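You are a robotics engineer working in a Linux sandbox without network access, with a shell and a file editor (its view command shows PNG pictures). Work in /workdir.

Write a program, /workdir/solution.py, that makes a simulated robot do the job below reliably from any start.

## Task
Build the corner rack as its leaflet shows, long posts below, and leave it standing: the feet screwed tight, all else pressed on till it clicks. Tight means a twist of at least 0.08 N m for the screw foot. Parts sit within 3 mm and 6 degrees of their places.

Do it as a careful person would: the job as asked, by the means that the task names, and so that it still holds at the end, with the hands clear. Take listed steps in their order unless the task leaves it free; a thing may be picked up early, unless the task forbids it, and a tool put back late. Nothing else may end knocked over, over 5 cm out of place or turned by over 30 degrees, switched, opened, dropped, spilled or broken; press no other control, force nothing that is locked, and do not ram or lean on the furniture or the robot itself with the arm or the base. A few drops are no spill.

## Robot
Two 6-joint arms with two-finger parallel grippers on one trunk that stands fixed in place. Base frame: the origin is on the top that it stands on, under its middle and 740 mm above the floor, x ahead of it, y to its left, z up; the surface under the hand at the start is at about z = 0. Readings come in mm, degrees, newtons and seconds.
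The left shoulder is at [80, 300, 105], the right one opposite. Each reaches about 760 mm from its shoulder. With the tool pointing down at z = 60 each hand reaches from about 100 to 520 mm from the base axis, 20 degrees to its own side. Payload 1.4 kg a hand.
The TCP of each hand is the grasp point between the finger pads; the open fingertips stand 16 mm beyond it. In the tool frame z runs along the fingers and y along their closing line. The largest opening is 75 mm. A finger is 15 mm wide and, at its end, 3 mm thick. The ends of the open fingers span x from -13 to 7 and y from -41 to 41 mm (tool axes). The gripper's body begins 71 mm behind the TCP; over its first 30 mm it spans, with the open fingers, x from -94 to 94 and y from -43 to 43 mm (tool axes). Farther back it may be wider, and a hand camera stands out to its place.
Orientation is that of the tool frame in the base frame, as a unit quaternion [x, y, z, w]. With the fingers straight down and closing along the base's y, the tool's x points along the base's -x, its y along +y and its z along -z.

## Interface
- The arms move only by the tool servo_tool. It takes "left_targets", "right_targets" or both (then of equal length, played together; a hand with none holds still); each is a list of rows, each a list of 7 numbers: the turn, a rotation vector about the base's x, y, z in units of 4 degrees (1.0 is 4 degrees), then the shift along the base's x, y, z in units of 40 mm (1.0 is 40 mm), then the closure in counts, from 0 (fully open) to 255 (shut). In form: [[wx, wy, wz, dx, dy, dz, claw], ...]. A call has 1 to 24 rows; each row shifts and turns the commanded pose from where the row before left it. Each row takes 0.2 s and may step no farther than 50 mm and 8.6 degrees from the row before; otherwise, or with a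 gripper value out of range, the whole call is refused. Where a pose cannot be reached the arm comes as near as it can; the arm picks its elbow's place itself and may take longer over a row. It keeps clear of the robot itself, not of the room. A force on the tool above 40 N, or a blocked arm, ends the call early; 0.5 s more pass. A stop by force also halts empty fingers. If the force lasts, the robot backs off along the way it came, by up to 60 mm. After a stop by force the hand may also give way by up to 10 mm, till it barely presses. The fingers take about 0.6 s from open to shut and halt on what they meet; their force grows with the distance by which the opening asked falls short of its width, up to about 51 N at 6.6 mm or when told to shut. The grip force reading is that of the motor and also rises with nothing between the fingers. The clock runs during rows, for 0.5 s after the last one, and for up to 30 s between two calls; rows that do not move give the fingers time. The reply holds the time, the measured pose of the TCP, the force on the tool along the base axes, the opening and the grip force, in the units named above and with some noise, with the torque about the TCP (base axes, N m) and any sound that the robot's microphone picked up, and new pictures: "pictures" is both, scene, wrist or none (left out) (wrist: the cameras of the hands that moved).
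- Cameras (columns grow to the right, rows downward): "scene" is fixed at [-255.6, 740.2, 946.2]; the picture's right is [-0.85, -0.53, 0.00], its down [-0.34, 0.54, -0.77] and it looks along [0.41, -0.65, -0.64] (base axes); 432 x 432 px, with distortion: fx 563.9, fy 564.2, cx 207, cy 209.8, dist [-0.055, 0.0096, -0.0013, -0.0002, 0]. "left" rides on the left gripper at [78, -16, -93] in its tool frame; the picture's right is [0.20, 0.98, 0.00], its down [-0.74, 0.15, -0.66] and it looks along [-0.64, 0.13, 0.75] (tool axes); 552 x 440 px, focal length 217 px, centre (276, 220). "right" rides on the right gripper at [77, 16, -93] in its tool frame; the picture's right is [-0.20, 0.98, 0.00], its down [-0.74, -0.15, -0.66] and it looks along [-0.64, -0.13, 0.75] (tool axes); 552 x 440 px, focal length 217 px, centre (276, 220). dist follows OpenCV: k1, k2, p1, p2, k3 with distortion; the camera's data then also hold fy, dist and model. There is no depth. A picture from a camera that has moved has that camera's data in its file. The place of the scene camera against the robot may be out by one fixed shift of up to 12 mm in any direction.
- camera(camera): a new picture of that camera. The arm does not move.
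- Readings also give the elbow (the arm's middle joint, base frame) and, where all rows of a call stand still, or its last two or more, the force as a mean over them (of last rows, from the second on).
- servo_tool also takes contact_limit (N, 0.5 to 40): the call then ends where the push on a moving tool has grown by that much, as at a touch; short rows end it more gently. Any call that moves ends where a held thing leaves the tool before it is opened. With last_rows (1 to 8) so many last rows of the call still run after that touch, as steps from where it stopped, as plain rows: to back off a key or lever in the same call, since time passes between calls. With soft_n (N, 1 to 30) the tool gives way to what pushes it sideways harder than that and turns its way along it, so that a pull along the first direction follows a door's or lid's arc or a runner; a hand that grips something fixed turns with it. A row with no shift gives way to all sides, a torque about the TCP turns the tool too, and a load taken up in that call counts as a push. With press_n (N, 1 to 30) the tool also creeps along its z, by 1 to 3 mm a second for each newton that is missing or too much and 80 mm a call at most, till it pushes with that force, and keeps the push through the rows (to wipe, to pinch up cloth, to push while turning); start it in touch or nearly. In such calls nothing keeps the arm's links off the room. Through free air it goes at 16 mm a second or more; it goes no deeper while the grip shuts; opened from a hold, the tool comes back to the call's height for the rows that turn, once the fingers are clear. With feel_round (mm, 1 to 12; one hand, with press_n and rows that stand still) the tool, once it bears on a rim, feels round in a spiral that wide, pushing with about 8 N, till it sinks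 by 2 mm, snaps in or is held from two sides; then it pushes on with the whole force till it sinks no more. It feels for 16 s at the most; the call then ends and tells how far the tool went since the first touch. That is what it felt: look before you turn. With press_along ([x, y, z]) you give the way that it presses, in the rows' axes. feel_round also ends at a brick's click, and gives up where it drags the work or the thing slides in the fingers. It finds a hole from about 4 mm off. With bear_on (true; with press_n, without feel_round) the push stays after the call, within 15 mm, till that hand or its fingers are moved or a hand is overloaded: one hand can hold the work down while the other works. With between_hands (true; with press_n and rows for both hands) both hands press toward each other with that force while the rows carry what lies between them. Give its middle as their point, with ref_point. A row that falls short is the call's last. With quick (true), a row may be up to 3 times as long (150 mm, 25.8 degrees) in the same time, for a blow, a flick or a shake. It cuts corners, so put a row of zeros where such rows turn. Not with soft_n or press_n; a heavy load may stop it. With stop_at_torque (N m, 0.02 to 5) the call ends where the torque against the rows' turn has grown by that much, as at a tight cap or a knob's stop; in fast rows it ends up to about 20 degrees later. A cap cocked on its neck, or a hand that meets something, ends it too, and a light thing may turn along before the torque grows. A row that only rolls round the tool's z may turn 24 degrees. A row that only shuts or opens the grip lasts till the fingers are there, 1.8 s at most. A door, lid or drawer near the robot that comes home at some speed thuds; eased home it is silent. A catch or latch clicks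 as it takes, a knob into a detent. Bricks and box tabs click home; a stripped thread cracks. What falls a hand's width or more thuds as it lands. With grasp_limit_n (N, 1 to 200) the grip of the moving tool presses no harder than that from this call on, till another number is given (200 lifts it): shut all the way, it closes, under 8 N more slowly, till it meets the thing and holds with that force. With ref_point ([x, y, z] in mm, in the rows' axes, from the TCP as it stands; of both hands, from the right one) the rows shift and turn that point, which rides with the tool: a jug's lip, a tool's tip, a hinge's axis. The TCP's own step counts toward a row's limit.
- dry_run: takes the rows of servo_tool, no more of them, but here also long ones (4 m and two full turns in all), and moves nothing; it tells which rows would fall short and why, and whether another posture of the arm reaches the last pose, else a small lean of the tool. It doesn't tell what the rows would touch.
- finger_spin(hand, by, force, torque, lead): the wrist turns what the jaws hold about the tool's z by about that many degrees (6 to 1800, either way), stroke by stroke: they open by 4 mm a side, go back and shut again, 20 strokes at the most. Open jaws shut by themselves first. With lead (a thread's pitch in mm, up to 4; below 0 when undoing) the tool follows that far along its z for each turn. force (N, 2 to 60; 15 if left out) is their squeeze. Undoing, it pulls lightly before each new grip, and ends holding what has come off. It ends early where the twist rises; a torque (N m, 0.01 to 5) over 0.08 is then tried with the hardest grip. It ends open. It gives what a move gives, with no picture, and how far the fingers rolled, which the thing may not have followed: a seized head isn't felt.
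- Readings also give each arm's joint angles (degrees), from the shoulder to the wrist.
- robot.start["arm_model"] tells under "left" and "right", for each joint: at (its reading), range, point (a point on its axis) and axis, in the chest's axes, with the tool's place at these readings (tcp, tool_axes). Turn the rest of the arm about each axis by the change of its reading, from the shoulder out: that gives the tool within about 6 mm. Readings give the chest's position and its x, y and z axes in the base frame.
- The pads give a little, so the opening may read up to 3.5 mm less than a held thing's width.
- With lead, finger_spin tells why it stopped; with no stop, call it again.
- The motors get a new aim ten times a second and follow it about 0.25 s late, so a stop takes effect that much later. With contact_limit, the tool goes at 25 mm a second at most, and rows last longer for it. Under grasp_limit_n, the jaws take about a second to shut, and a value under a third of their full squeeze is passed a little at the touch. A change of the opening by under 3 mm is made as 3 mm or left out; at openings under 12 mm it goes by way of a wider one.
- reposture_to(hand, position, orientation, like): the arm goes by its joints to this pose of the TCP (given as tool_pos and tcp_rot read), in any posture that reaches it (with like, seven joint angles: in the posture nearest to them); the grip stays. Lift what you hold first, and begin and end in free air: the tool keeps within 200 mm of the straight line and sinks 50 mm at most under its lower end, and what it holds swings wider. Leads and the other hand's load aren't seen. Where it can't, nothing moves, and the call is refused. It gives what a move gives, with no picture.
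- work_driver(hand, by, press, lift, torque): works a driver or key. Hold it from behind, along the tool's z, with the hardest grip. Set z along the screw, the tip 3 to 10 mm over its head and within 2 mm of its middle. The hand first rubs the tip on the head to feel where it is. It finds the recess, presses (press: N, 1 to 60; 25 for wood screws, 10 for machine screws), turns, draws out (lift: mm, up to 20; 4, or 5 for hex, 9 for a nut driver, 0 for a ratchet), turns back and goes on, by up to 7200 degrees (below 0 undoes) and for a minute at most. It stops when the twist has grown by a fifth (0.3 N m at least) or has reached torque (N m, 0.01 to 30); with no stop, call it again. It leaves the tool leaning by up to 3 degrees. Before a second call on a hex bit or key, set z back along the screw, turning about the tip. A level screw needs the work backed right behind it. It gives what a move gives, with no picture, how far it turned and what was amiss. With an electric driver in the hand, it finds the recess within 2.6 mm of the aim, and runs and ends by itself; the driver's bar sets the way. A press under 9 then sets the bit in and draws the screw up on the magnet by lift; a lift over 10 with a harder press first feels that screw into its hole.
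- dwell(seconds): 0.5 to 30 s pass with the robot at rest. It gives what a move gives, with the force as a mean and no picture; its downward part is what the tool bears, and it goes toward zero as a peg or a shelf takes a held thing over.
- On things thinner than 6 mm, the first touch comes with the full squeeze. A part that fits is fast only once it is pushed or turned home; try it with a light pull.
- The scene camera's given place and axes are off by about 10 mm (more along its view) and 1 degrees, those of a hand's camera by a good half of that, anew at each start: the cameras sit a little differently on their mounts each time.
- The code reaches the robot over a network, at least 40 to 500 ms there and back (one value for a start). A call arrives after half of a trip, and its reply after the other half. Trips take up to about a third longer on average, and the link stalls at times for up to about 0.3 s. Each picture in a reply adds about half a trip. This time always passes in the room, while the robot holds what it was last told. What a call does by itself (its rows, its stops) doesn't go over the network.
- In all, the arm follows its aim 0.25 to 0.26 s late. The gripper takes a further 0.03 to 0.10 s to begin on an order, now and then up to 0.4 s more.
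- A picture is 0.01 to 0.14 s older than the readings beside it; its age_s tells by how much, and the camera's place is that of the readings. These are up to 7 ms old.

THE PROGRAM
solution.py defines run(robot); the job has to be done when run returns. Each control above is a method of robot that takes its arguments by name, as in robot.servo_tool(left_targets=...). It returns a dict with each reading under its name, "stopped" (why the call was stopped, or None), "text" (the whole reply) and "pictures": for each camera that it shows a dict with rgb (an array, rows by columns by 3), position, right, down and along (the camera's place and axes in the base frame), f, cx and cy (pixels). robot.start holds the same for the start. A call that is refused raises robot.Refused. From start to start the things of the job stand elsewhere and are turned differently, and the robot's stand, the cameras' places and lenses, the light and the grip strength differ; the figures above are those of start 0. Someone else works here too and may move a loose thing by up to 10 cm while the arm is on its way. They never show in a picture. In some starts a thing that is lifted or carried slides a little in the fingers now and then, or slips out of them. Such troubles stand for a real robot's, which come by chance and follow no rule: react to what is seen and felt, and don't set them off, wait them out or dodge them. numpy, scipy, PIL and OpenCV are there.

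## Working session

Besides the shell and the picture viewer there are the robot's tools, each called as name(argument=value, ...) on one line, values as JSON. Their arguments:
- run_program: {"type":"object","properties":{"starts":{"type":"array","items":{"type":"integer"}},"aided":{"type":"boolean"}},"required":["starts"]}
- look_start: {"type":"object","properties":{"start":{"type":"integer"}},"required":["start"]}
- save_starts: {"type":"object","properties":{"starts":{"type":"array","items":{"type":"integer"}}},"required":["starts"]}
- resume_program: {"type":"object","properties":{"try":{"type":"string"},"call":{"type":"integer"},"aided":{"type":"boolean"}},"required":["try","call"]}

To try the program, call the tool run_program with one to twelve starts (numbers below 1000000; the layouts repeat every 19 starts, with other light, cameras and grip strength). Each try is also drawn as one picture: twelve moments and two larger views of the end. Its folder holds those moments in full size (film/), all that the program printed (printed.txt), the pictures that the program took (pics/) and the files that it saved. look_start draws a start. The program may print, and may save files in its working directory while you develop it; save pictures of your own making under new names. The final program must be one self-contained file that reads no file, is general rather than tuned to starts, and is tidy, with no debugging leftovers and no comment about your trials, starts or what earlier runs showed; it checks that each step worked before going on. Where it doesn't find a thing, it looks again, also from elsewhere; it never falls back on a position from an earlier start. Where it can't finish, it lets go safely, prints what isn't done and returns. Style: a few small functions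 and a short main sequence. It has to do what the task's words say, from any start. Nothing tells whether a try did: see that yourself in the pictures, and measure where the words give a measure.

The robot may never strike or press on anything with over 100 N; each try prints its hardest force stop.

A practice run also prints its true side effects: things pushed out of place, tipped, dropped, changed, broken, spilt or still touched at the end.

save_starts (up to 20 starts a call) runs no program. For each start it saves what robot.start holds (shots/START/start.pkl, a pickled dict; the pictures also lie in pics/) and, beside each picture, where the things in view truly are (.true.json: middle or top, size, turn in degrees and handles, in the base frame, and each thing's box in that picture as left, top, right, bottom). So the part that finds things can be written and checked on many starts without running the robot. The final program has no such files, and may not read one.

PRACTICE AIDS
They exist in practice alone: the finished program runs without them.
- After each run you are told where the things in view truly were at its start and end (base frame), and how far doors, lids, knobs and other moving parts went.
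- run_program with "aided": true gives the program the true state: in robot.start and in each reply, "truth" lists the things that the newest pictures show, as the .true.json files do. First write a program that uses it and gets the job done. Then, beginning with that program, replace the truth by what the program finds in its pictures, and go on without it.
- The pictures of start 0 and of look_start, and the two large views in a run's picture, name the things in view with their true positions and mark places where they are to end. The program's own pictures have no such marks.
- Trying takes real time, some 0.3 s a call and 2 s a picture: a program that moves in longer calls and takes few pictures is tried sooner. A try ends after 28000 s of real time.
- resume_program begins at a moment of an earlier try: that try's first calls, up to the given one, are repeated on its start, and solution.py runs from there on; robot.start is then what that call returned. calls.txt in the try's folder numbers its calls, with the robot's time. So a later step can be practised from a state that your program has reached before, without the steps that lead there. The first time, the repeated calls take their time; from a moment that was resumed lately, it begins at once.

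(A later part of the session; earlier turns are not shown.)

```bash
cd /workdir && cat src/a_geo.py src/b_shapes.py
```

```text
"""Builds the corner rack: feet, long posts, pink tray, short posts, white tray, finials, guard rail.

Lengths are in mm and poses are 4 x 4 matrices in the base frame. The arms are first calibrated on the
trays' hole patterns; every part is then measured in the hand cameras before it is gripped or set in.
"""
import collections
import contextlib
import functools
import itertools

import cv2
import numpy as np
from scipy.linalg import block_diag
from scipy.ndimage import gaussian_filter, map_coordinates
from scipy.optimize import least_squares
from scipy.spatial import ConvexHull, cKDTree
from scipy.spatial.transform import Rotation

UP = np.array([0.0, 0.0, 1.0])


class Trouble(Exception):
    """A step that could not be done."""


# ---------------------------------------------------------------- poses

def turn(axis, degrees):
    """Turn about axis 0, 1 or 2; an array of angles gives an array of poses."""
    a = np.radians(degrees)
    i, j = (axis + 1) % 3, (axis + 2) % 3
    T = np.tile(np.eye(4), np.shape(a) + (1, 1))
    T[..., i, i] = T[..., j, j] = np.cos(a)
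    T[..., j, i], T[..., i, j] = np.sin(a), -np.sin(a)
    return T


def shift(x=0.0, y=0.0, z=0.0):
    p = np.stack(np.broadcast_arrays(x, y, z), -1)
    T = np.tile(np.eye(4), p.shape[:-1] + (1, 1))
    T[..., :3, 3] = p
    return T


def pose(R, p):
    T = shift(*p)
    T[:3, :3] = R
    return T


def inv(T):
    return np.linalg.inv(T)


def place(T, points):
    """Points (n x 3) carried by one pose or by an array of poses."""
    return np.asarray(points, float) @ np.swapaxes(T[..., :3, :3], -1, -2) + T[..., None, :3, 3]


def spot(T, point):
    return place(T, [point])[..., 0, :]


def nudge(T, step, about=(0, 0, 0)):
    """T turned (degrees) about its own point and shifted, both along the base axes."""
    c = spot(T, about)
    return pose(Rotation.from_rotvec(step[:3], degrees=True).as_matrix(), c + step[3:]) @ shift(*-c) @ T


def gap(A, B, about=(0, 0, 0)):
    """The step that nudges B onto A."""
    w = Rotation.from_matrix((A @ inv(B))[..., :3, :3]).as_rotvec(degrees=True)
    return np.concatenate([w, spot(A, about) - spot(B, about)], -1)


def norm(v):
    return np.linalg.norm(v, axis=-1)


def unit(v):
    return v / (norm(v)[..., None] + 1e-12)


def heading(v):
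    return np.degrees(np.arctan2(v[..., 1], v[..., 0]))


def lean(T):
    """Degrees between a pose's z axis and the vertical."""
    return np.degrees(np.arccos(np.clip(T[..., 2, 2], -1, 1)))


def grid(*ranges):
    return [g.ravel() for g in np.meshgrid(*ranges, indexing="ij")]


# ---------------------------------------------------------------- arm kinematics
# Joints: swing, shoulder, elbow, wrist pitch, wrist side, roll.

UPPER_ARM, FOREARM, ELBOW_KINK, WRIST = 264.0, 252.2, 13.77, 74.0
SHOULDER, TCP_FROM_WRIST = (20.0, 0.0, 105.0), np.array([44.0, 0.0, 166.3])
JOINT_LOW = np.array([-120.0, -88, 2, -88, -88, -118])
JOINT_HIGH = np.array([120.0, 118, 175, 88, 88, 118])


def links(base, q):
    """Poses of the shoulder, elbow, pitch joint, side joint and tool."""
    q = np.moveaxis(np.asarray(q, float), -1, 0)
    shoulder = shift(*base) @ turn(2, q[0]) @ shift(*SHOULDER) @ turn(1, q[1])
    elbow = shoulder @ shift(z=UPPER_ARM) @ turn(1, q[2] - ELBOW_KINK)
    pitch = elbow @ shift(z=FOREARM) @ turn(1, q[3] + ELBOW_KINK)
    side = pitch @ shift(z=WRIST) @ turn(0, q[4])
    return shoulder, elbow, pitch, side, side @ turn(2, q[5]) @ shift(*TCP_FROM_WRIST)


def joints_for(base, T):
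    """Joint angles for tool poses; NaN where the arm is too short."""
    wrist = spot(T, -TCP_FROM_WRIST) - base
    swing = heading(wrist)
    R = (turn(2, -swing) @ T)[..., :3, :3]
    pitch = np.arctan2(R[..., 0, 2], R[..., 2, 2]) % (2 * np.pi)
    side, roll = np.arcsin(np.clip(-R[..., 1, 2], -1, 1)), np.arctan2(R[..., 1, 0], R[..., 1, 1])
    out = norm(wrist[..., :2]) - SHOULDER[0] - WRIST * np.sin(pitch)
    up = wrist[..., 2] - SHOULDER[2] - WRIST * np.cos(pitch)
    cosine = (out ** 2 + up ** 2 - UPPER_ARM ** 2 - FOREARM ** 2) / (2 * UPPER_ARM * FOREARM)
    bend = np.arccos(np.where(np.abs(cosine) <= 1, cosine, np.nan))
    upper = np.arctan2(out, up) - np.arctan2(FOREARM * np.sin(bend), UPPER_ARM + FOREARM * np.cos(bend))
    elbow = bend + np.radians(ELBOW_KINK)
    return np.degrees(np.stack([np.radians(swing), upper, elbow, pitch - upper - elbow, side, roll], -1))


def joint_room(q):
    """Degrees left to the nearest joint limit."""
    return np.nan_to_num(np.minimum(q - JOINT_LOW, JOINT_HIGH - q).min(-1), nan=-99.0)


def tool_at(point, toward, tilt=0.0, roll=0.0, side=0.0):
    """Tool pose: straight down, then tilted so that the fingers point along the heading `toward`."""
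    return shift(*point) @ turn(2, toward) @ turn(1, 180 - np.asarray(tilt)) @ turn(0, side) @ turn(2, roll)


# ---------------------------------------------------------------- shapes

FAR = 25.0


def arc(radius, z, degrees, centre=(0, 0)):
    a = np.radians(degrees)
    return np.c_[centre[0] + radius * np.cos(a), centre[1] + radius * np.sin(a), np.full(len(a), z)]


def barrel(*profile, centre=(0, 0)):
    """Corners of a round piece, from (radius, z) pairs."""
    return np.vstack([arc(r, z, np.arange(0, 360, 12), centre) for r, z in profile])


def box(xs, ys, zs):
    return np.array(list(itertools.product(xs, ys, zs)), float)


def slab(outline, *heights):
    return np.array([[p[0], p[1], z] for p in outline for z in heights])


def edge(points):
    """A sharp edge as rows of point and direction."""
    return np.c_[points, unit(np.gradient(points, axis=0, edge_order=2))]


def rim(radius, z, centre, count):
    return edge(arc(radius, z, np.arange(-1, count + 1) * 360 / count, centre))[1:-1]


def surface(corners, spacing):
    """Points spread evenly over a convex piece."""
    points = []
    for triangle in corners[ConvexHull(corners).simplices]:
        a, b, c = np.roll(triangle, 1 - norm(triangle - np.roll(triangle, 1, 0)).argmin(), 0)
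        u, v = grid(*[np.linspace(0, 1, int(norm(side) * 1.5 / spacing) + 2) for side in (b - a, c - a)])
        points.append((a + u[:, None] * (b - a)) * (1 - v[:, None]) + v[:, None] * c)
    points = np.vstack(points)
    points = points[np.argsort(-norm(points - corners.mean(0)))]
    return points[np.unique(np.floor(points / spacing).astype(int) @ [1, 1000, 1000000], return_index=True)[1]]


class Shape:
    """A union of convex pieces. It is seen by its sharp edges, or by its outline in a colour (`tint`)."""

    def __init__(self, pieces, spacing=4.0, edges=None, tint=None):
        self.pieces, self.edges, self.tint = pieces, edges, tint
        self.planes = [np.unique(ConvexHull(p).equations.round(5), axis=0) for p in pieces]
        spacings = np.broadcast_to(spacing, len(pieces))
        skins, corners = [surface(*pair) for pair in zip(pieces, spacings)], np.vstack(pieces)
        self.skin, self.pads = np.vstack(skins), np.repeat(np.maximum(spacings - 4, 0) / 2, list(map(len, skins)))
        self.middle, self.half = (corners.min(0) + corners.max(0)) / 2, np.ptp(corners, axis=0) / 2
        self.reach = norm(corners - self.middle).max()

    def distance(self, points, far=FAR):
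        """A lower bound of the points' distance from the shape, below zero inside; rough beyond `far`."""
        distance = np.maximum.reduce([np.abs(points[..., k] - self.middle[k]) - self.half[k] for k in range(3)])
        near = distance < far
        if near.any():
            closest = np.minimum.reduce([(p[:, :3] @ points[near].T + p[:, 3:]).max(0) for p in self.planes])
            distance[near] = np.maximum(closest, distance[near])
        return distance

    def hides(self, eye, points, slack=1.5):
        """Which points lie behind the shape as seen from the eye, all in the shape's frame."""
        rays, hidden = points - eye, np.zeros(len(points), bool)
        length = norm(rays)
        near = norm(np.cross(rays, self.middle - eye)) < self.reach * length
        for planes in self.planes if near.any() else []:
            slope = rays[near] @ planes[:, :3].T + 1e-9
            hit = -(planes[:, :3] @ eye + planes[:, 3]) / slope
            enter, leave = np.where(slope < 0, hit, 0).max(1), np.where(slope > 0, hit, 9).min(1)
            hidden[near] |= (enter < leave) & (enter < 1 - slack / length[near])
        return hidden


# A tray's frame: origin under its corner socket, x along its middle line, z up when it stands upright.
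SIDE = 128.5
SOCKETS = np.array([[0, 0], [1, 1], [1, -1]]) * SIDE / np.sqrt(2)
RAIL_SOCKETS = np.array([[113.6, 57.9], [113.6, -57.9]])
TRAY_HEIGHT, WALL_TOP, FLOOR_TOP = 30.0, 27.6, 2.7
DRAINS = np.vstack([arc(r, 0, np.linspace(-33, 33, n))
                    for r, n in ((35.1, 3), (55.2, 5), (75.3, 7), (95.4, 9), (113.4, 9))])


def side_wall(sign, offset, z, lengths):
    return place(turn(2, 45 * sign), [[s, sign * offset, z] for s in lengths])


def tray_shape(rail_sockets=False):
    walls = [np.vstack([side_wall(s, d, 0, (0, SIDE)) for d in (9.0, 6.5)]) for s in (1, -1)]
    walls += [np.vstack([arc(SIDE + d, 0, [a, a + 15]) for d in (9.5, 7.0)]) for a in range(-45, 45, 15)]
    pieces = [slab(w, 0, WALL_TOP) for w in walls] + [slab(np.vstack(walls), 0, FLOOR_TOP)]
    pieces += [barrel((10.4, 0), (10.4, TRAY_HEIGHT), centre=c) for c in SOCKETS]
    edges = [rim(r, z, c, 8) for c in DRAINS for r, z in ((2.7, 0.6), (3.2, FLOOR_TOP))]
    edges += [rim(8.7, z, c, 32) for c in SOCKETS for z in (0, TRAY_HEIGHT)]
    for out, z in ((9.0, 0.3), (9.0, WALL_TOP), (6.4, WALL_TOP)):
        edges += [edge(side_wall(s, out, z, np.linspace(14, SIDE - 14, 20))) for s in (1, -1)]
        edges += [edge(arc(SIDE + out, z, np.linspace(-38, 38, 36)))]
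    if rail_sockets:
        pieces += [barrel((6.0, 0), (6.0, TRAY_HEIGHT), centre=c) for c in RAIL_SOCKETS]
        edges += [rim(4.9, TRAY_HEIGHT, c, 16) for c in RAIL_SOCKETS]
    return Shape(pieces, 7, np.vstack(edges))


TRAY, TOP_TRAY = tray_shape(), tray_shape(rail_sockets=True)

BRASS, BLACK = np.array([0.0, 1.0, -1.0]), np.full(3, -1 / 3)


def post_shape(length):
    return Shape([barrel((6.2, 0), (7, 1), (7, length - 1), (6.2, length))], tint=BRASS)


def rail_shape(radius=3.2, height=44.2, mitre=6.0):
    """The guard rail; its origin lies between the ends of its legs."""
    x, y = RAIL_SOCKETS[0]
    bend, spread = np.hypot(x, y), np.degrees(np.arctan2(y, x))
    bar = arc(bend, height, np.linspace(-1, 1, 7) * (spread - np.degrees(mitre / bend)), (-x, 0))
    line = np.vstack([[[0, -y, 0], [0, -y, height - mitre]], bar, [[0, y, height - mitre], [0, y, 0]]])
    pieces = []
    for a, b in zip(line, line[1:]):
        along = Rotation.align_vectors([b - a], [UP])[0].as_matrix()
        pieces.append(place(pose(along, a), barrel((radius, 0), (radius, norm(b - a)))[::2]))
    return Shape(pieces, tint=BRASS)


# Feet and finials have their origin at the peg's end and posts at one end, with z along the axis.
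FOOT = Shape([barrel((7, 0), (7, 12)), barrel((13.6, 12), (13.6, 28))], tint=BLACK)
FINIAL = Shape([barrel((6.2, 0), (7, 1), (7, 12)), barrel((10.5, 12), (10.5, 21), (9.3, 25.5), (6, 28.8), (2, 30))], tint=BRASS)
LONG_POST, SHORT_POST, RAIL = post_shape(108), post_shape(76), rail_shape()

# The wooden block holds the parts in rows of three holes.
BLOCK_TOP, BLOCK_COLUMNS, BLOCK_ROWS = 21.0, (56, 0, -56), {"foot": -105, "finial": -49, "short post": 7, "long post": 63}


def block_shape():
    edges = [edge(np.linspace([-135, y, z], [135, y, z], 50)) for y in (-84, 84) for z in (0.5, BLOCK_TOP)]
    edges += [edge(np.linspace([x, -76, z], [x, 76, z], 30)) for x in (-142, 142) for z in (0.5, BLOCK_TOP)]
    edges += [rim(7.7, BLOCK_TOP, (BLOCK_ROWS["finial"], y), 24) for y in BLOCK_COLUMNS]
    return Shape([box((-142, 142), (-84, 84), (0, BLOCK_TOP))], 50, np.vstack(edges))


BLOCK = block_shape()

# A finger's frame is the tool's, moved out to its pad; it is given for the finger on the +y side.
FINGER_LAYERS = [box((-8, 6), (0, 3), [17]), box((-26, 6), (0, 7), [0]), box((-46, 7), (0, 14), [-20]),
                 box((-68, 8), (0, 30), [-37]), box((-100, 10), (0, 30), [-50, -65])]
FINGERS = {sign: Shape([np.vstack(pair) * [1, sign, 1] for pair in zip(FINGER_LAYERS, FINGER_LAYERS[1:])], [4, 7, 10, 15])
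           for sign in (1, -1)}
SHADE = Shape([box((-20, 14), (-16, 16), (-40, 6))], 16)  # between the fingers a part is too dark to show its outline
PALM = Shape([box((-95, 14), (-46, 46), (-85, -62))], 16)
FINGERTIP, OPEN = np.array([4.8, 39.7, 17.2]), 75.0
CAMERAS = {name: Shape([box((68, 102), (y - 16, y + 16), (-124, -90)), box((-16, 75), (y - 14, y + 14), (-130, -100))], 16)
           for name, y in (("left", -16), ("right", 16))}
GRIP_MOTOR = Shape([barrel((30, -180), (30, -85), centre=(-44, 0))[::2]], 20)
SIDE_MOTOR = Shape([box((-84, 32), (-32, 32), (-34, 32))], 24)
LINKS = [Shape([barrel((r, -25), (r, length + 20))[::2]], 28) for r, length in ((42, UPPER_ARM), (36, FOREARM), (34, 30))]


class Part:
    """A thing on the table, in the rack or in a hand; its pose is kept relative to what carries it."""

    def __init__(self, name, shape, T):
        self.name, self.shape, self.carrier, self.offset = name, shape, None, T
        self.lost = self.fast = False
        self.origin, self.seat, self.grip, self.turned = T, None, None, 0

    @property
    def fitted(self):
        return self.seat is not None

    @property
    def pose(self):
        return self.offset if self.carrier is None else self.carrier.pose @ self.offset

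    @pose.setter
    def pose(self, T):
        self.offset = T if self.carrier is None else inv(self.carrier.pose) @ T

    @property
    def middle(self):
        return spot(self.pose, self.shape.middle)

    @property
    def root(self):
        """The part itself, or the lowest tray that it is fast with."""
        return self.carrier.root if self.fast else self

    def shift_to(self, T):
        """Puts the part at a pose, together with all that it is fast with."""
        self.root.pose = T @ inv(self.pose) @ self.root.pose

    def rides_on(self, carrier):
        return self is carrier or self.carrier is carrier or isinstance(self.carrier, Part) and self.carrier.rides_on(carrier)

    def fit(self, tray, seat, fast=False):
        self.carrier, self.offset, self.seat, self.fast = tray, seat, seat, fast

    def hand_to(self, carrier):
        T, self.carrier = self.pose, carrier
        self.pose = T
```

```bash
cd /workdir && cat src/f_arm.py src/g_plan.py
```

```text
# ---------------------------------------------------------------- driving the arms

BASES = {"left": np.array([60.0, 300.0, 0.0]), "right": np.array([60.0, -300.0, 0.0])}
GIVE = np.degrees(1 / np.array([80.0, 80, 80, 10, 10, 10]))  # degrees off its aim at which a joint gives one N m
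PLAY = np.array([1.0, 1.5, 2.0, 4.0, 3.5, 3.0])  # most degrees by which a load and friction hold a joint off its aim
ROW_UNITS, ROW_TURN, QUICK_TURN, ROW_SHIFT = np.array([4, 4, 4, 40, 40, 40]), 7.0, 16.0, 30.0


class Stopped(Trouble):
    """The robot ended a move early."""


class Link:
    """The robot's controls, keeping the newest readings and whether a click was heard."""

    def __init__(self, robot):
        self.robot, self.state, self.clicked = robot, robot.start, False
        self.arms = [Arm(self, name) for name in BASES]

    def call(self, control, **arguments):
        try:
            self.state = getattr(self.robot, control)(**arguments)
        except self.robot.Refused as refusal:
            raise Trouble(f"the robot refused {control}: {refusal}") from refusal
        self.clicked |= "snap" in str(self.state.get("heard"))
        return self.state


class Arm:
    """One arm. Poses given to it are true poses; it works out the readings that belong to them."""

    def __init__(self, link, name):
        self.link, self.name, self.base, self.claw, self.table_tone = link, name, BASES[name], 0, None
        self.aim, picture = self.reading, link.state["pictures"][name]
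        camera = pose(np.transpose([picture[k] for k in ("right", "down", "along")]), picture["position"])
        self.model = Calibration(self.base, self.reading, inv(self.read_pose) @ camera)

    def read(self, key):
        return self.link.state[f"{self.name}_{key}"]

    @property
    def read_pose(self):
        return pose(Rotation.from_quat(self.read("tcp_rot")).as_matrix(), self.read("tool_pos"))

    @property
    def reading(self):
        return joints_for(self.base, self.read_pose)

    @property
    def pose(self):
        return self.model.true_pose(self.reading)

    @property
    def opening(self):
        return self.read("gripper_width")

    @property
    def other(self):
        return next(arm for arm in self.link.arms if arm is not self)

    def body(self, readings, opening):
        """The arm's shapes and their poses, from the upper arm to the fingers."""
        *frames, side, tool = self.model.true_links(readings)
        hand = [(SIDE_MOTOR, side), (GRIP_MOTOR, tool), (CAMERAS[self.name], tool), (PALM, tool)]
        return [*zip(LINKS, frames), *hand, *[(FINGERS[s], tool @ shift(y=s * opening / 2)) for s in (1, -1)]]

    def look(self):
        return Shot(self, self.link.robot.camera(camera=self.name)["pictures"][self.name]["rgb"])

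    def follow(self, aims, pace=ROW_SHIFT, rest=1, **options):
        """Commands these joint readings one after another, by at most `pace` mm a row, then rests."""
        path = [self.aim]
        for aim in aims:
            path += list(joint_line(path[-1], aim, pace, QUICK_TURN if "quick" in options else ROW_TURN)[1:])
        poses = links(self.base, path + path[-1:] * rest)[-1]
        poses[:, :3, 3] = poses[:, :3, 3].round(1)  # the robot rounds its commands like this
        rows = [[*map(float, step / ROW_UNITS), self.claw] for step in gap(poses[1:], poses[:-1])]
        for first in range(0, len(rows), 24):
            reply = self.link.call("servo_tool", **{f"{self.name}_targets": rows[first:first + 24]}, **options)
            stopped = reply["stopped"] or next((key for key in reply if "out of reach" in key), None)
            if stopped:
                self.aim, self.other.aim = self.reading, self.other.reading
                raise Stopped(stopped)
        self.aim = path[-1]

    @property
    def lead(self):
        """By how much weight and friction hold the joints off their aims."""
        return np.clip(self.aim - self.reading, -PLAY, PLAY)

    def glide(self, T, pace=10.0):
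        """Moves the tool from where it truly is along a straight line, by at most `pace` mm a row."""
        start = self.pose
        step = gap(T, start)
        count = int(max(norm(step[:3]) / (pace / 2), norm(step[3:]) / pace)) + 1
        self.follow(self.model.reading_for(np.array([nudge(start, step * (k + 1) / count) for k in range(count)])) + self.lead)

    def settle(self, T, within=0.8, about=(0, 0, 0)):
        """Brings the tool to a pose and takes out what the joints' friction leaves over at a point of it. Returns the miss."""
        for tries_left in range(6, -1, -1):
            miss = norm((gap(T, self.pose, about) * [1, 1, 1, 1, 1, 0.5]).reshape(2, 3)).max()
            if miss < within or not tries_left:
                return miss
            self.glide(T, np.clip(miss / 3, 3, 10))

    def strain(self, T, force, point=(0, 0, 0)):
        """How far beyond their readings the soft joints must aim for a point of the tool at poses T to push with a force."""
        readings = self.model.reading_for(T)[..., None, :] + np.eye(7, 6, -1) * 0.01
        work = spot(self.model.true_pose(readings), point) @ force / 1000
        return (GIVE + SAG) * (work[..., 1:] - work[..., :1]) / np.radians(0.01)

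    def leaning(self, T, force, point=(0, 0, 0)):
        return self.model.reading_for(T) + self.strain(T, force, point)

    def open_to(self, width):
        claw = claw_for(width)
        if claw != self.claw:
            self.claw = claw
            self.follow([], rest=3, grasp_limit_n=200)

    def grip(self, newtons=200):
        self.claw = 255
        self.follow([], rest=6, grasp_limit_n=newtons)


def claw_for(width):
    return int(round(255 * (1 - min(width, OPEN) / OPEN)))


def joint_line(start, goal, pace, degrees=ROW_TURN):
    """Readings between two postures, close enough together to be rows."""
    if not np.isfinite(goal).all():
        raise Trouble("a goal lies out of reach")
    poses = links((0, 0, 0), np.linspace(start, goal, 21))[-1]
    steps = gap(poses[1:], poses[:-1]) * 20
    return np.linspace(start, goal, int(max(norm(steps[:, :3]).max() / degrees, norm(steps[:, 3:]).max() / pace)) + 2)


# Survey views as distance and heading from the arm's base, height, tilt, roll and side tilt.
SURVEY = {
    "right": [(420, 18, 180, 22), (430, -4, 180, 22), (330, -6, 165, 9), (230, -8, 160, 4), (150, -8, 150, 6),
              (170, 25, 150, 3), (190, 55, 145, 0), (300, 10, 165, 8), (300, 45, 145, 2), (390, 40, 150, 15),
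              (330, 35, 135, 5, 60), (330, 35, 135, 5, -60), (330, 35, 135, 10, 0, 25), (330, 35, 135, 10, 0, -25),
              (400, 32, 135, 35), (270, 30, 140, 0, 30), (270, 30, 140, 0, -30), (340, 62, 140, 5), (420, 58, 150, 20)],
    "left": [(420, -25, 150, 18), (320, -35, 145, 3), (200, -50, 145, 0), (290, -65, 145, 0), (400, -50, 150, 15),
             (270, -45, 130, 0, 60), (270, -45, 130, 0, -60), (270, -45, 130, 5, 0, 25), (270, -45, 130, 5, 0, -25),
             (330, -45, 130, 35)]}
RAISED, PARKED = (337, 0, 165, 10), (250, 0, 200, 20)


def polar(arm, distance, toward, z, *angles):
    """The readings for a tool pose given as in SURVEY."""
    return arm.model.reading_for(tool_at(arm.base + arc(distance, z, [toward])[0], toward, *angles))


def survey(arm):
    """Pictures of the table from above; the arm ends parked."""
    shots = []
    for view in SURVEY[arm.name]:
        arm.follow([polar(arm, *view)])
        shots.append(arm.look())
    arm.follow([polar(arm, *PARKED)])
    arm.table_tone = table_tone(shots)
    return shots


# ---------------------------------------------------------------- planning

MARGIN, BACK = 16.0, 36.0  # the clearance kept on the way, and the length of a straight approach
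SPARE, RISE = 14.0, 28.0  # how much wider than a part the fingers open, and how far it is lifted straight up
SHUT, TIP = 4.0, (-1, 0, 17)  # the opening of fingers that press on something, and where they press
SPINS = turn(2, np.arange(0, 360, 15))


class Scene:
    """The parts of the job and the fixed things around them."""

    def __init__(self, arms):
        self.arms, self.link, self.parts, self.fixtures, self.setbacks = arms, arms[0].link, [], [], 0

    def add(self, name, shape, T, carrier=None):
        self.parts.append(Part(name, shape, T))
        self.parts[-1].hand_to(carrier)
        return self.parts[-1]

    def named(self, name):
        return [part for part in self.parts if part.name == name]

    def loose(self, name):
        return [part for part in self.named(name) if not part.fitted]

    def the(self, name):
        return self.named(name)[0]

    def held(self, arm):
        return next((part for part in self.parts if part.carrier is arm), None)

    def seated(self, tray, seat):
        """The part that sits at a seat of a tray, if any."""
        return next((p for p in self.parts if p.fitted and p.carrier is tray and norm(gap(p.seat, seat, p.shape.middle)[3:]) < 1), None)

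    def things(self, *left_out):
        """Shapes and poses of the parts, without those that ride on the given parts or arms."""
        return [(p.shape, p.pose) for p in self.parts if not p.lost and not any(map(p.rides_on, left_out))]

    def riding(self, carrier, poses):
        """Shapes and poses of what rides on a part or an arm, were that at the given poses."""
        return [(p.shape, poses @ inv(carrier.pose) @ p.pose) for p in self.parts if p.rides_on(carrier)]

    def besides(self, *parts):
        return [(p.shape, p.pose) for p in self.parts if not p.lost and p not in parts]

    def obstacles(self, arm, *left_out):
        other = arm.other
        return self.things(arm, *left_out) + self.fixtures + [TABLE] + other.body(other.reading, other.opening)

    @contextlib.contextmanager
    def imagined(self):
        """Lets the parts be moved about in thought, and puts them back."""
        saved = [dict(vars(part)) for part in self.parts]
        try:
            yield
        finally:
            for part, state in zip(self.parts, saved):
                vars(part).update(state)

    def room_for(self, part, poses):
        """The clearance of a part from all else on the table, at each of some poses."""
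        return clearances(self.riding(part, poses), self.things(part) + self.fixtures).min(0)

    def free(self, arm, readings):
        """The clearance of an arm and its load at each of some readings."""
        moving = arm.body(readings, arm.opening)[1:] + self.riding(arm, arm.model.true_pose(readings))
        return clearances(moving, self.obstacles(arm)).min(0)


def clearances(moving, obstacles):
    """For each obstacle and each pose of the moving shapes, the distance between them, up to FAR."""
    result = np.full((len(obstacles), *moving[0][1].shape[:-2]), FAR)
    for shape, poses in moving:
        centres, points = spot(poses, shape.middle), None
        for row, (obstacle, T) in zip(result, obstacles):
            back = inv(T)
            near = obstacle.distance(place(back, centres), -np.inf) < shape.reach + FAR
            if near.any():
                points = place(poses, shape.skin) if points is None else points
                pads = shape.pads if obstacle.reach < 700 else 0  # a wall has no corner to poke between the points
                row[near] = np.minimum(row[near], (obstacle.distance(place(back, points[near])) - pads).min(-1))
    return result


def route(scene, arm, goal):
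    """Postures to pass through, the goal included, that keep the arm and its load clear of everything."""
    ends = np.array([arm.aim, goal])
    end_points, end_free = arm.model.true_pose(ends)[:, :3, 3], scene.free(arm, ends)

    def clear(readings, margin):
        away = norm(arm.model.true_pose(readings)[:, None, :3, 3] - end_points)
        return scene.free(arm, readings) >= np.minimum((end_free - 2 + margin * away / 100).min(1), margin)

    def passable(a, b, margin):
        line = joint_line(a, b, 10)
        return all(clear(line[k::3], margin).all() for k in range(min(3, len(line))))

    def length(a, b):
        return norm((a - b) * [1, 1, 0.8, 0.5, 0.5, 0.3])

    if passable(*ends, MARGIN):
        return [goal]
    trees = [[[end]] for end in ends]
    for margin, spread in itertools.product((MARGIN, MARGIN * 0.6, MARGIN * 0.3), (1, 2, 0.4, 3)):
        vias = ends[0] + np.clip(RANDOM.uniform(-0.4, 1.4, (150, 1)), 0, 1) * (goal - ends[0])
        vias += spread * (RANDOM.normal(size=(150, 6)) * [6, 8, 8, 10, 8, 10] + [0, -10, 0, -3, 0, 0])
        vias = vias[arm.model.room(vias) > 3]
        vias = vias[clear(vias, margin)]
        for via in vias[np.argsort(length(vias, ends[0]) + length(vias, goal))][:30]:
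            nearby = [tree[:1] + sorted(tree[1:], key=lambda path: length(path[-1], via))[:1] for tree in trees]
            joined = [next((path for path in paths if passable(path[-1], via, margin)), None) for paths in nearby]
            if all(joined):
                return [*joined[0][1:], via, *joined[1][::-1]]
            for tree, path in zip(trees, joined):
                tree += [path + [via]] if path else []
    raise Trouble(f"the {arm.name} arm finds no free way")


class Grips(collections.namedtuple("Grips", "tool style width opening")):
    """Ways to hold a part: the tool's pose in its frame, a cost, the width between the pads and the opening before."""

    @classmethod
    def of(cls, tools, styles, widths, spare=SPARE):
        return cls(np.array(tools), *np.broadcast_arrays(np.zeros(len(tools)) + styles, widths, widths + spare))

    def only(self, chosen):
        return Grips(*(field[chosen] for field in self))


@functools.cache
def grips_for(shape):
    if shape in (TRAY, TOP_TRAY):
        holds = [(side_wall(s, 7.75, 15, [along])[0], 45 * s, abs(along - 52) / 25) for s in (1, -1) for along in (38, 52, 68, 88)]
        holds += [(arc(SIDE + 8.2, 15, [a])[0], a + 90, 0.3 + abs(a) / 12) for a in ((-12, 0, 12) if shape is TOP_TRAY else (-24, -12, 0, 12, 24))]
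        ways = [(tool_at(p, along + flip, tilt) @ shift(z=-8), cost + abs(tilt) / 80)
                for p, along, cost in holds for flip in (0, 180) for tilt in (-12, 0, 12, 24, 34, 44)]
        width = 2.5
    elif shape is RAIL:
        x, bend = RAIL_SOCKETS[0, 0], norm(RAIL_SOCKETS[0])
        ways = [(shift(-x) @ turn(2, a) @ shift(bend, 0, 44.2) @ turn(1, side) @ tool_at((0, 0, 0), 90 + flip, tilt) @ shift(z=-14),
                 abs(a) / 25 + abs(side) / 90 + abs(tilt) / 60)
                for a in (-12, 0, 12) for side in range(-105, 106, 15) for flip in (0, 180) for tilt in (-15, 0, 15, 30, 42)]
        width = 6.4
    else:
        height, depths, width = {FOOT: (22, [12], 27.2), FINIAL: (18, [11], 21.0)}.get(shape, (2 * shape.half[2] - 14, [4, 12], 14.0))
        ways = [(tool_at((0, 0, height), 0, tilt) @ shift(z=-depth), abs(tilt) / 70 + depth / 40)
                for tilt in (-100, -90, -80, -70, -60, -52, -25, -12, 0, 10, 20, 28, 36, 44, 64, 72, 80, 90, 100) for depth in depths]
    grips = Grips.of(*zip(*ways), width)
    fingers = [(FINGERS[s], grips.tool @ shift(y=s * grips.opening / 2)) for s in (1, -1)]
    return grips.only(clearances(fingers, [(shape, np.eye(4))])[0] > 1)


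def rough_grips(part, count=20000, spare=5.5):
    """Ways to lift a small part from any side, good enough to lay it down elsewhere."""
    tools = tool_at((0, 0, 0), RANDOM.uniform(0, 360, count), 48 * RANDOM.random(count) ** 0.7, RANDOM.uniform(0, 360, count))
    pieces = [place(part.pose, piece) for piece in part.shape.pieces]
    corners = np.vstack(pieces)
    if part.shape in (FOOT, FINIAL):
        across = tools[:, :3, 1] @ corners.T
        a, b = corners[across.argmin(1)], corners[across.argmax(1)]
    else:
        rods = np.array([piece.reshape(2, -1, 3).mean(1) for piece in pieces])[RANDOM.integers(len(pieces), size=count)]
        along = rods[:, 1] - rods[:, 0]
        tools[:, :3, 1] = unit(np.cross(tools[:, :3, 2], along))
        tools[:, :3, 0] = np.cross(tools[:, :3, 1], tools[:, :3, 2])
        middle = rods[:, 0] + along * RANDOM.uniform(0.15, 0.85, (count, 1))
        a, b = [middle + tools[:, :3, 1] * grips_for(part.shape).width[0] / 2 * s for s in (-1, 1)]
    skew, width, rake = np.abs(np.einsum("ni,nij->jn", b - a, tools[:, :3, :3]))
    tools[:, :3, 3] = (a + b) / 2
    tools = tools @ shift(1 + RANDOM.uniform(-1, 1, count) * np.maximum(3.5 - skew / 2, 0), 0, rake / 2 - TIP[2])
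    lowest = place(tools, box((-8, 6), [0], [TIP[2]]))[..., 2].min(1) - np.abs(tools[:, 2, 1]) * ((width + spare) / 2 + 3)
    bite, slant = np.minimum((lowest - corners[:, 2].min() - 0.5) / -tools[:, 2, 2], 6), np.hypot(skew, rake) / width
    grips = Grips.of(inv(part.pose) @ tools @ shift(z=bite), 3 / np.maximum(bite, 1) + 2 * slant, width, spare)
    return grips.only((bite > 1.5) & (skew < 10) & (slant < 0.5))


def equals(shape):
    """The turns that leave a part as it is."""
    if shape in (LONG_POST, SHORT_POST):
        return np.vstack([SPINS, SPINS @ shift(z=2 * shape.half[2]) @ turn(0, 180)])
    return SPINS if shape in (FOOT, FINIAL) else np.eye(4)[None]


def station_costs(arm, tools, opening, obstacles):
    """How awkward it is to bring the hand to each pose along its fingers and to rise from it; inf if impossible."""
    costs, first, opening = np.zeros(len(tools)), None, np.broadcast_to(opening, len(tools))
    for share, before, after in ((1, 0, 0), (0.3, 0, BACK / 2), (0.3, 0, BACK), (0.3, RISE, 0)):
        possible = np.flatnonzero(np.isfinite(costs))
        readings = arm.model.reading_for(shift(z=before) @ tools[possible] @ shift(z=-after))
        first = readings if first is None else first
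        room = np.where(np.abs(readings - first[possible]).max(-1) < 40, arm.model.room(readings), 0)
        costs[possible] += np.where(room > 2.5, 2 * share / np.maximum(room, 1), np.inf)
        readings, possible = readings[room > 2.5], possible[room > 2.5]
        if len(possible):
            clear = clearances(arm.body(readings, opening[possible])[1:], obstacles)
            costs[possible] += share * np.where(clear > 0.2, 6 / (np.abs(clear) + 2) - 6 / (FAR + 2), np.inf).sum(0)
    return costs


def grip_costs(arm, grips, poses, obstacles):
    """The costs of gripping or letting go a part at each of some poses (rows) in each way (columns)."""
    tools = poses[:, None] @ grips.tool
    return station_costs(arm, tools.reshape(-1, 4, 4), np.tile(grips.opening, len(poses)), obstacles).reshape(tools.shape[:2])


def best_ways(arm, grips, T, obstacles, count=40):
    """The cheapest ways to grip or let go a part at a pose, with what each costs there."""
    costs = grip_costs(arm, grips, T[None], obstacles)[0] + grips.style
    return grips._replace(style=costs).only(np.argsort(costs)[:min(count, np.isfinite(costs).sum())])


class Errand:
    """Bringing a part to a goal with one arm, past the obstacles as they stand now."""

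    def __init__(self, scene, arm, part, goal, grips=None):
        self.arm, self.part, self.obstacles, self.ways = arm, part, scene.obstacles(arm, part), equals(part.shape)
        grips = grips or grips_for(part.shape)
        costs = grip_costs(arm, grips, goal @ self.ways, self.obstacles).min(0) + grips.style
        costs += RANDOM.uniform(0, 2 * scene.setbacks, len(costs))  # after a setback another grip gets its chance
        self.grips = grips._replace(style=costs).only(np.isfinite(costs))
        self.cost, self.grip = self.plan(part.pose)

    def plan(self, T):
        """The cost and the best grip, if the part lay at T."""
        costs = grip_costs(self.arm, self.grips, T @ self.ways, self.obstacles) + self.grips.style
        if not np.isfinite(costs).any():
            return np.inf, None
        way, grip = np.unravel_index(costs.argmin(), costs.shape)
        return costs.min(), self.grips.only(grip)._replace(tool=self.ways[way] @ self.grips.tool[grip])


def errands_for(scene, parts, goal, grips=None):
    """The ways to bring one of some parts to a goal, cheapest first."""
    errands = [Errand(scene, arm, part, goal, grips) for part in parts for arm in scene.arms]
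    return sorted(errands, key=lambda errand: (errand.cost, norm(errand.part.middle - errand.arm.base)))


def tips_at(tools, points, opening):
    """Tool poses, turned as given, that have the lowest corner of the fingertips at the level of points and their middle over them."""
    tips = place(tools, box((-8, 6), (-3 - opening / 2, 3 + opening / 2), [TIP[2]]))
    return shift(*(points - np.c_[tips.mean(1)[:, :2], tips[..., 2].min(1)]).T) @ tools


def touches(arm, points, tilts):
    """Tool poses that set the nearly shut fingertips on any of some points, from various sides."""
    k, toward, tilt, roll = grid(range(len(points)), [-25, 0, 25], tilts, [-90, -45, 0, 45, 90])
    return tips_at(tool_at((0, 0, 0), heading(points[k] - arm.base) + toward, tilt, roll), points[k], SHUT)


def choose_views(scene, arm, points, count, apart_from=()):
    """Readings from which an arm's camera sees the points well, each from another direction."""
    centre, number = points.mean(0), 600
    toward = heading(centre - arm.base) + RANDOM.uniform(-45, 45, number)
    tools = tool_at((0, 0, 0), toward, RANDOM.uniform(-10, 55, number), RANDOM.uniform(-110, 110, number))
    distance = RANDOM.uniform(170, 250, (number, 1)) + norm(points - centre).max() / 2
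    tools[:, :3, 3] = centre - (tools @ arm.model.mount @ shift(*(distance * unit(np.array([0, -0.55, 1]))).T))[:, :3, 3]
    readings = arm.model.reading_for(tools)
    readings = readings[arm.model.room(readings) > 5][:120]
    views = [View(arm, q) for q in readings[scene.free(arm, readings) > FAR - 1][:50]] if len(readings) else []
    if not views:
        return []
    blockers, rays = scene.things() + arm.other.body(arm.other.reading, arm.other.opening), np.array([v.camera[:3, 3] - centre for v in views])
    worth = np.array([v.sees(points, blockers).mean() for v in views]) * unit(rays)[:, 2].clip(0.3, 0.7) ** 0.5 / norm(rays)
    chosen, taken = [], [unit(p - centre) for p in apart_from]
    for _ in range(count):
        novelty = np.min([norm(np.cross(unit(rays), ray)) for ray in taken], axis=0) if taken else 1
        best = np.argmax(worth * (novelty + 0.1))
        chosen, taken = chosen + [views[best].reading], taken + [unit(rays[best])]
    return chosen
```

```bash
cd /workdir && cat src/h_skills.py src/h_stock.py
```

```text
# ---------------------------------------------------------------- looking, picking and putting

RESTING, LAID_DOWN, IN_HAND = [2, 2, 4, 4, 4, 0.5], [2, 2, 12, 5, 5, 0.5], [1, 6, 1, 3, 0.5, 3]
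SOCKET, PEG = 14.0, 12.0  # the depth of a socket, and the length of the peg of a foot or a finial


class Missing(Trouble):
    """A part is not where it was last seen."""

    def __init__(self, part, what="is not where it was"):
        super().__init__(f"the {part.name} {what}")
        self.part = part


class Unreachable(Trouble):
    """The fingers cannot get at a part."""


def travel(scene, arm, goal):
    """Takes an arm along a free way to the given readings."""
    arm.follow(route(scene, arm, goal))
    arm.aim = arm.aim - arm.lead / 4  # a stop leaves the robot's command some way off the aim; this wears that off


def park(scene, arm):
    goal = polar(arm, *PARKED)
    if norm(goal - arm.aim) > 3:
        travel(scene, arm, goal)


def park_both(scene):
    first, second = sorted(scene.arms, key=lambda a: -a.pose[2, 3])
    with contextlib.suppress(Trouble):
        park(scene, first)
    park(scene, second)
    park(scene, first)


def refit(scene, part, shots, doubt, axes=np.eye(4)):
    """The fit of a part, and of all that is fast with it, near its known pose; while that is poor, it is tried again from other poses."""
    group = [p for p in scene.parts if p is part or p.root is part.root and p.shape is not FOOT]
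    attached = [(p.shape, inv(part.pose) @ p.pose) for p in group if p is not part]
    blockers = scene.besides(*group) + [pair for arm in {s.arm.other for s in shots} for pair in arm.body(arm.reading, arm.opening)]
    blockers += [(SHADE, arm.pose) for arm in scene.arms if part.carrier is arm]

    def guesses():
        by_holes = trays_in(shots[0], part.middle[2]).get(part.name.split()[0]) if "tray" in part.name else None
        yield from [by_holes.pose] if by_holes and lean(inv(part.pose) @ by_holes.pose) < 30 else []
        for step in RANDOM.normal(size=(12, 6)) * doubt @ np.kron(np.eye(2), axes[:3, :3]).T * np.linspace(0, 1.5, 12)[:, None]:
            yield nudge(part.pose, step, part.shape.middle)

    best = Fit(part.shape, part.pose, shots, doubt, blockers, (6, 4, 3, 2, 1.5, 1.5), axes, attached)
    for guess in guesses() if best.quality < 0.6 else []:
        fit = Fit(part.shape, guess, shots, doubt, blockers, (10, 7, 4, 3, 2, 1.5), axes, attached)
        best = fit if fit.hits > 1.15 * best.hits else best
        if best.quality > 0.6:
            break
    best.err = truth_err(part, best.pose)  # DEV
    return best


def measure(scene, part, shots, doubt=RESTING, axes=np.eye(4)):
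    """Corrects a part's pose from new pictures."""
    fit = refit(scene, part, shots, doubt, axes=axes)
    print(f"   measure {part.name} q{fit.quality:.2f} h{fit.hits}", gap(fit.pose, part.pose, part.shape.middle), "err", fit.err)  # DEV
    if fit.quality < 0.4:
        raise Missing(part)
    part.shift_to(fit.pose)


def measure_together(scene, arm, part, tray, shots):
    """Corrects the poses of a held part and of the tray that it goes to. The other hand's camera may be a little out."""
    things, doubts = (part, tray), np.r_[IN_HAND, 1, 1, 4, 4, 4, 2, 1, 1, 1, 2.5, 2.5, 2.5]
    fits = [(k, shot, refit(scene, thing, [shot], ANY_WAY)) for k, thing in enumerate(things) for shot in shots]
    print("   together", part.name, [(k, s.arm.name[0], round(f.quality, 2), f.hits, f.err) for k, s, f in fits])  # DEV
    fits = [(k, shot, fit) for k, shot, fit in fits if fit.quality > 0.4 and fit.hits > 20]
    fits = [entry for entry in fits if entry[1].arm is arm or sum(entry[1] is shot for _, shot, _ in fits) == 2]
    for k, thing in enumerate(things):
        if not any(k == seen for seen, _, _ in fits):
            raise Missing(thing)
    axes, guesses = np.kron(np.eye(2), arm.pose[:3, :3]), [thing.pose for thing in things]
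    pinch = spot(inv(part.pose), arm.pose[:3, 3])

    def unpack(x):
        held, base, slip = (x * doubts).reshape(3, 6)
        return [nudge(guesses[0], axes @ held, pinch), nudge(guesses[1], base, TRAY.middle)], nudge(np.eye(4), slip, arm.pose[:3, 3])

    def misses(x):
        poses, slip = unpack(x)
        return np.concatenate([x] + [fit.weights @ gap(fit.pose, poses[k] if shot.arm is arm else slip @ poses[k], things[k].shape.middle)
                                     for k, shot, fit in fits])

    solution = least_squares(misses, np.zeros(18), loss="soft_l1", f_scale=2.5)
    print("      ", solution.x * doubts, round(solution.cost, 1))  # DEV
    for thing, T in zip(things, unpack(solution.x)[0]):
        thing.shift_to(T)


def grasp(scene, arm, part, grip):
    """Shuts the fingers on a part in a given way."""
    arm.open_to(grip.opening)
    travel(scene, arm, arm.model.reading_for(part.pose @ grip.tool @ shift(z=-BACK)))
    measure(scene, part, [arm.look()], ANY_WAY if part.carrier is arm.other else RESTING)
    tool = part.pose @ grip.tool
    arm.settle(tool @ shift(z=-BACK / 2), 1.5)
    if arm.settle(tool, 0.9, (0, 0, 12)) > 4:
        raise Missing(part, "is not met where it was seen")
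    arm.grip()
    print(f"   gripped {part.name} at {arm.opening} of {grip.width:.1f}", gap(tool, arm.pose))  # DEV
    if not 0.4 * grip.width < arm.opening < grip.width + 3:
        raise Missing(part)
    part.grip = grip


def check_hold(scene, arm, part):
    """Makes sure that a part is still between the fingers, and sees how it sits there."""
    if arm.opening < 0.4 * part.grip.width:
        raise Missing(part, "has slipped out")
    with contextlib.suppress(Missing):
        measure(scene, part, [arm.look()], IN_HAND, arm.pose)


def fetch(scene, arm, part, grip):
    """Picks a part up."""
    if scene.held(arm):
        set_down(scene, arm, scene.held(arm), scene.held(arm).origin)
    grasp(scene, arm, part, grip)
    part.origin, part.carrier, part.offset, part.seat = part.pose, arm, inv(grip.tool), None
    arm.settle(shift(z=RISE) @ arm.pose, 4)
    check_hold(scene, arm, part)


def release(arm, opening):
    """Opens the fingers and backs the hand off along them."""
    tool = arm.pose
    arm.follow([arm.reading], 6)
    arm.open_to(opening)
    arm.glide(tool @ shift(z=-BACK))


def carry(scene, arm, part, goal):
    """Takes a held part to some way above a goal. Returns the goal, turned as the arm reaches it best."""
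    goals = goal @ equals(part.shape)
    costs = station_costs(arm, goals @ inv(part.offset), part.grip.width, scene.obstacles(arm))
    if not np.isfinite(costs.min()):
        raise Trouble(f"the {part.name} cannot be put in its place as it is held")
    hovers = arm.model.reading_for(shift(z=RISE + np.linspace(0, part.shape.reach / 4, 6)) @ goals[costs.argmin()] @ inv(part.offset))
    travel(scene, arm, hovers[arm.model.room(hovers) > 2.5][-1])
    check_hold(scene, arm, part)
    return goals[costs.argmin()]


def touch_down(arm, tool, point):
    """Lowers a point of the tool on the line to a pose till it meets something. Returns how far above that it is."""
    for height, within in ((SOCKET + 9, 1.5), (SOCKET + 4, 0.8)):
        arm.settle(shift(z=height) @ tool, within, point)
    lead = arm.lead
    for height in np.arange(SOCKET, -8, -3):
        arm.follow([arm.model.reading_for(shift(z=height) @ tool) + lead], 2)
        above = gap(arm.pose, tool, point)[5]
        if above > height + 6:
            break
    print("      down", height, gap(arm.pose, tool, point), arm.read("ft_force"))  # DEV
    return above


def set_down(scene, arm, part, goal):
    """Sets a held part down gently and sees how it lies."""
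    goal = carry(scene, arm, part, goal)
    touch_down(arm, goal @ inv(part.offset), spot(part.offset, part.shape.middle))
    part.carrier, part.offset = None, goal
    release(arm, part.grip.opening)
    measure(scene, part, [arm.look()], LAID_DOWN)


def relocate(scene, part, spots, awkwardness, grips):
    """Moves a part to the best of some poses on the table; `awkwardness` tells what the next step would cost there."""
    spots, options = spots[scene.room_for(part, spots) > 20][:400], []
    for arm in scene.arms:
        obstacles = scene.obstacles(arm, part)
        ways = best_ways(arm, grips, part.pose, obstacles, 200)
        ways = ways.only(np.unique(np.geomspace(1, max(len(ways.style), 1), 20).astype(int))[:len(ways.style)] - 1)
        for T in spots if len(ways.style) else []:
            costs = grip_costs(arm, ways, T[None], obstacles)[0] + ways.style
            cost = costs.min() + (awkwardness(T) if np.isfinite(costs.min()) else 0)
            if np.isfinite(cost):
                options.append((cost, arm, ways.only(costs.argmin()), T))
                if len(options) % 5 == 0:
                    break
    if not options:
        raise Trouble(f"there is no better place for the {part.name}")
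    _, arm, grip, T = min(options, key=lambda option: option[0])
    print("   relocate", part.name, arm.name, part.middle, spot(T, part.shape.middle), np.array([o[0] for o in options]))  # DEV
    fetch(scene, arm, part, grip)
    set_down(scene, arm, part, T)
    park(scene, arm)


def ways_out(scene, arm, part):
    """Free straight moves of a part toward open ground within an arm's reach, best first."""
    toward, length = grid(np.arange(0, 360, 8), [30, 60, 100, 150, 220])
    paths = part.middle + arc(1, 0, toward)[:, None] * np.linspace(0, length, 16).T[..., None]
    worth = -length / 25 - np.maximum(np.abs(norm(paths[:, -1] - arm.base) - 290) - 110, 0)
    for shape, T in scene.things(part) + scene.fixtures:
        room = shape.distance(place(inv(T), paths), 100)
        worth -= np.maximum((80 if shape.half[2] > 100 else 40) - room[:, -1], 0)
        worth[room.min(1) < np.minimum(room[:, 0] - 1, 13)] = -np.inf
    return (paths[:, -1] - part.middle)[np.argsort(-worth)[:min(40, np.isfinite(worth).sum())]]


def push_out(scene, part, count=1500, opening=8):
    """Pushes a part that the fingers cannot get round some way toward open ground."""
    arm, corners = min(scene.arms, key=lambda a: norm(part.middle - a.base)), place(part.pose, part.shape.skin)
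    tools = tool_at((0, 0, 0), RANDOM.uniform(0, 360, count), RANDOM.uniform(0, 40, count), RANDOM.uniform(0, 360, count))
    for move in ways_out(scene, arm, part):
        behind = part.middle + unit(move) * (((corners - part.middle) @ unit(move)).min() - 14)
        starts = tips_at(tools, np.r_[behind[:2], corners[:, 2].min() + 3], opening)
        stroke = unit(move) * (min(norm(move), 70) + 7)
        costs = station_costs(arm, starts, opening, scene.obstacles(arm))
        for share in (0.3, 0.65, 1):
            possible = np.isfinite(costs)
            costs[possible] += station_costs(arm, shift(*share * stroke) @ starts[possible], opening, scene.obstacles(arm, part))
        if np.isfinite(costs.min()):
            break
    else:
        raise Unreachable(f"the fingers cannot get at the {part.name}")
    tool, before = starts[costs.argmin()], part.middle
    print("   push out", part.name, part.middle, move, costs.min())  # DEV
    arm.open_to(opening)
    travel(scene, arm, arm.model.reading_for(tool @ shift(z=-BACK)))
    measure(scene, part, [arm.look()])
    tool = shift(*(part.middle - before) * [1, 1, 0]) @ tool
    arm.settle(tool @ shift(z=-BACK / 2), 1.5)
    arm.settle(tool, 0.9, TIP)
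    for share in np.linspace(0.25, 1, 4):
        arm.glide(shift(*share * stroke) @ tool, 4)
    arm.glide(shift(*(stroke - 3 * unit(move))) @ tool @ shift(z=-BACK))
    part.pose, part.lost = shift(*stroke) @ part.pose, True


# ---------------------------------------------------------------- keeping track of the parts

def look_over(scene, shots, near):
    """New pictures of the spots of the table that too few pictures show, those near a given point first."""
    spots = np.stack(grid(np.arange(130, 600, 20), np.arange(-570, 250, 20), [10.0]), 1)
    spots[BLOCK.distance(place(inv(scene.the("block").pose), spots)) < 0, 2] += BLOCK_TOP
    spots = spots[np.min([shape.distance(place(inv(T), spots)) for shape, T in scene.things() + scene.fixtures], 0) > 6]
    counts = sum((s.sees(spots, scene.things()) & (norm(spots - s.camera[:3, 3]) < 380) for s in shots), np.zeros(len(spots)))
    poor, added = spots[counts < 4], []
    for _ in range(3):
        if len(poor) == 0:
            break
        patches = norm(poor[:, None] - poor) < 75
        patch = patches[np.argmax(patches.sum(1) / (100 + norm(poor - near)) ** 2)]
        arm = min(scene.arms, key=lambda a: norm(poor[patch].mean(0) - a.base))
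        for reading in choose_views(scene, arm, poor[patch], 3):
            travel(scene, arm, reading)
            added.append(arm.look())
        park(scene, arm)
        poor = poor[~patch]
    return added


def find_small_parts(scene, shots):
    """Finds lost parts by their colour."""
    for tint in (BRASS, BLACK):
        lost = sorted((p for p in scene.parts if p.lost and p.shape.tint is tint), key=lambda p: p.shape is RAIL)
        if lost:
            top = 120 if any("post" in p.name for p in lost) else 62
            cloud = Cloud(shots, tint, (110, -590, 1), (610, 260, top), scene.things() + scene.fixtures[:3])
        for part in lost * 2:
            fit = part.lost and find_loose(part.shape, cloud, scene.things())
            if fit:
                part.carrier, part.offset, part.lost = None, rested(part.shape, fit.pose), False
                cloud.remove(part.shape, part.pose)


def find_tray(tray, shots):
    """Finds a lost tray by its holes."""
    fits = [trays_in(shot, tray.middle[2] if tray.fitted else 15).get(tray.name.split()[0]) for shot in shots]
    if any(fits):
        tray.shift_to(max(filter(None, fits), key=lambda fit: fit.hits).pose)
        tray.lost = False


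def seek(scene, shots):
    """Finds the lost parts, looking again from elsewhere as long as one is missing."""
    new = shots
    for _ in range(5):
        for part in scene.parts:
            if part.lost and "tray" in part.name:
                find_tray(part, new)
        find_small_parts(scene, shots)
        lost = [p for p in scene.parts if p.lost]
        print("   seek: lost", [p.name for p in lost], len(shots))  # DEV
        if not lost:
            return
        new = look_over(scene, shots, lost[0].middle)
        shots = shots + new
    raise Trouble(f"the {lost[0].name} is nowhere to be seen")


def take_stock(scene, near):
    """Looks at the things around a point again, and seeks those that are not where they were."""
    shots, block = look_over(scene, [], near), scene.the("block")
    for part in sorted(scene.parts, key=lambda p: -p.shape.reach):
        covered = any(p.carrier is part and p.fitted and "tray" in p.name for p in scene.parts)
        if part.lost or covered or part.carrier in scene.arms or part.fast and "tray" not in part.name:
            continue
        views = best_views(shots, part.shape, part.pose, scene.besides(part), 3)
        if len(views) < 3 or views[-1].sees(place(part.pose, part.shape.skin[::5]), scene.besides(part)).mean() < 0.5:
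            continue
        fit = refit(scene, part, views, FLAT if part is block else ANY_WAY if part.fitted and not part.fast else RESTING)
        print(f"   stock {part.name} q{fit.quality:.2f} h{fit.hits}", gap(fit.pose, part.pose, part.shape.middle)) if fit.quality < 0.55 else 0  # DEV
        if part is block:
            part.pose = max(fit, fit if fit.quality > 0.4 else find_block(shots), key=lambda f: f.hits).pose
        elif fit.quality < 0.4:
            part.lost, part.seat = True, part.seat if part.fast else None
        else:
            part.shift_to(fit.pose)
            if part.fitted and part.shape is not FOOT and norm(gap(part.offset, part.seat, part.shape.middle)[3:]) > 9:
                part.seat = None
    seek(scene, shots)


def first_stock(link):
    """Surveys the table, calibrates the arms and finds all parts."""
    for arm in link.arms:
        arm.follow([polar(arm, *RAISED)])
    left, right = shots = [survey(arm) for arm in link.arms]
    sightings = [Sighting(name, shot, fit) for shot in left + right for name, fit in trays_in(shot).items()]
    trays = calibrate(link.arms, sightings, [fingertip_pixels(own) for own in shots])
    for shot in left + right:
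        shot.locate()
    scene = Scene(link.arms)
    scene.fixtures = find_fixtures(left + right, trays)
    for name, shape in (("grey", TRAY), ("pink", TRAY), ("white", TOP_TRAY)):
        scene.add(f"{name} tray", shape, trays.get(name, shift(300))).lost = name not in trays
    block = scene.add("block", BLOCK, find_block(right).pose)
    for name, shape, z in (("foot", FOOT, 9), ("short post", SHORT_POST, 5), ("long post", LONG_POST, 5)):
        for y in BLOCK_COLUMNS:
            scene.add(name, shape, block.pose @ shift(BLOCK_ROWS[name], y, z), block)
    for name, shape in [("guard rail", RAIL)] + [("finial", FINIAL)] * 3:
        scene.add(name, shape, block.pose).lost = True
    seek(scene, left + right)
    return scene
```

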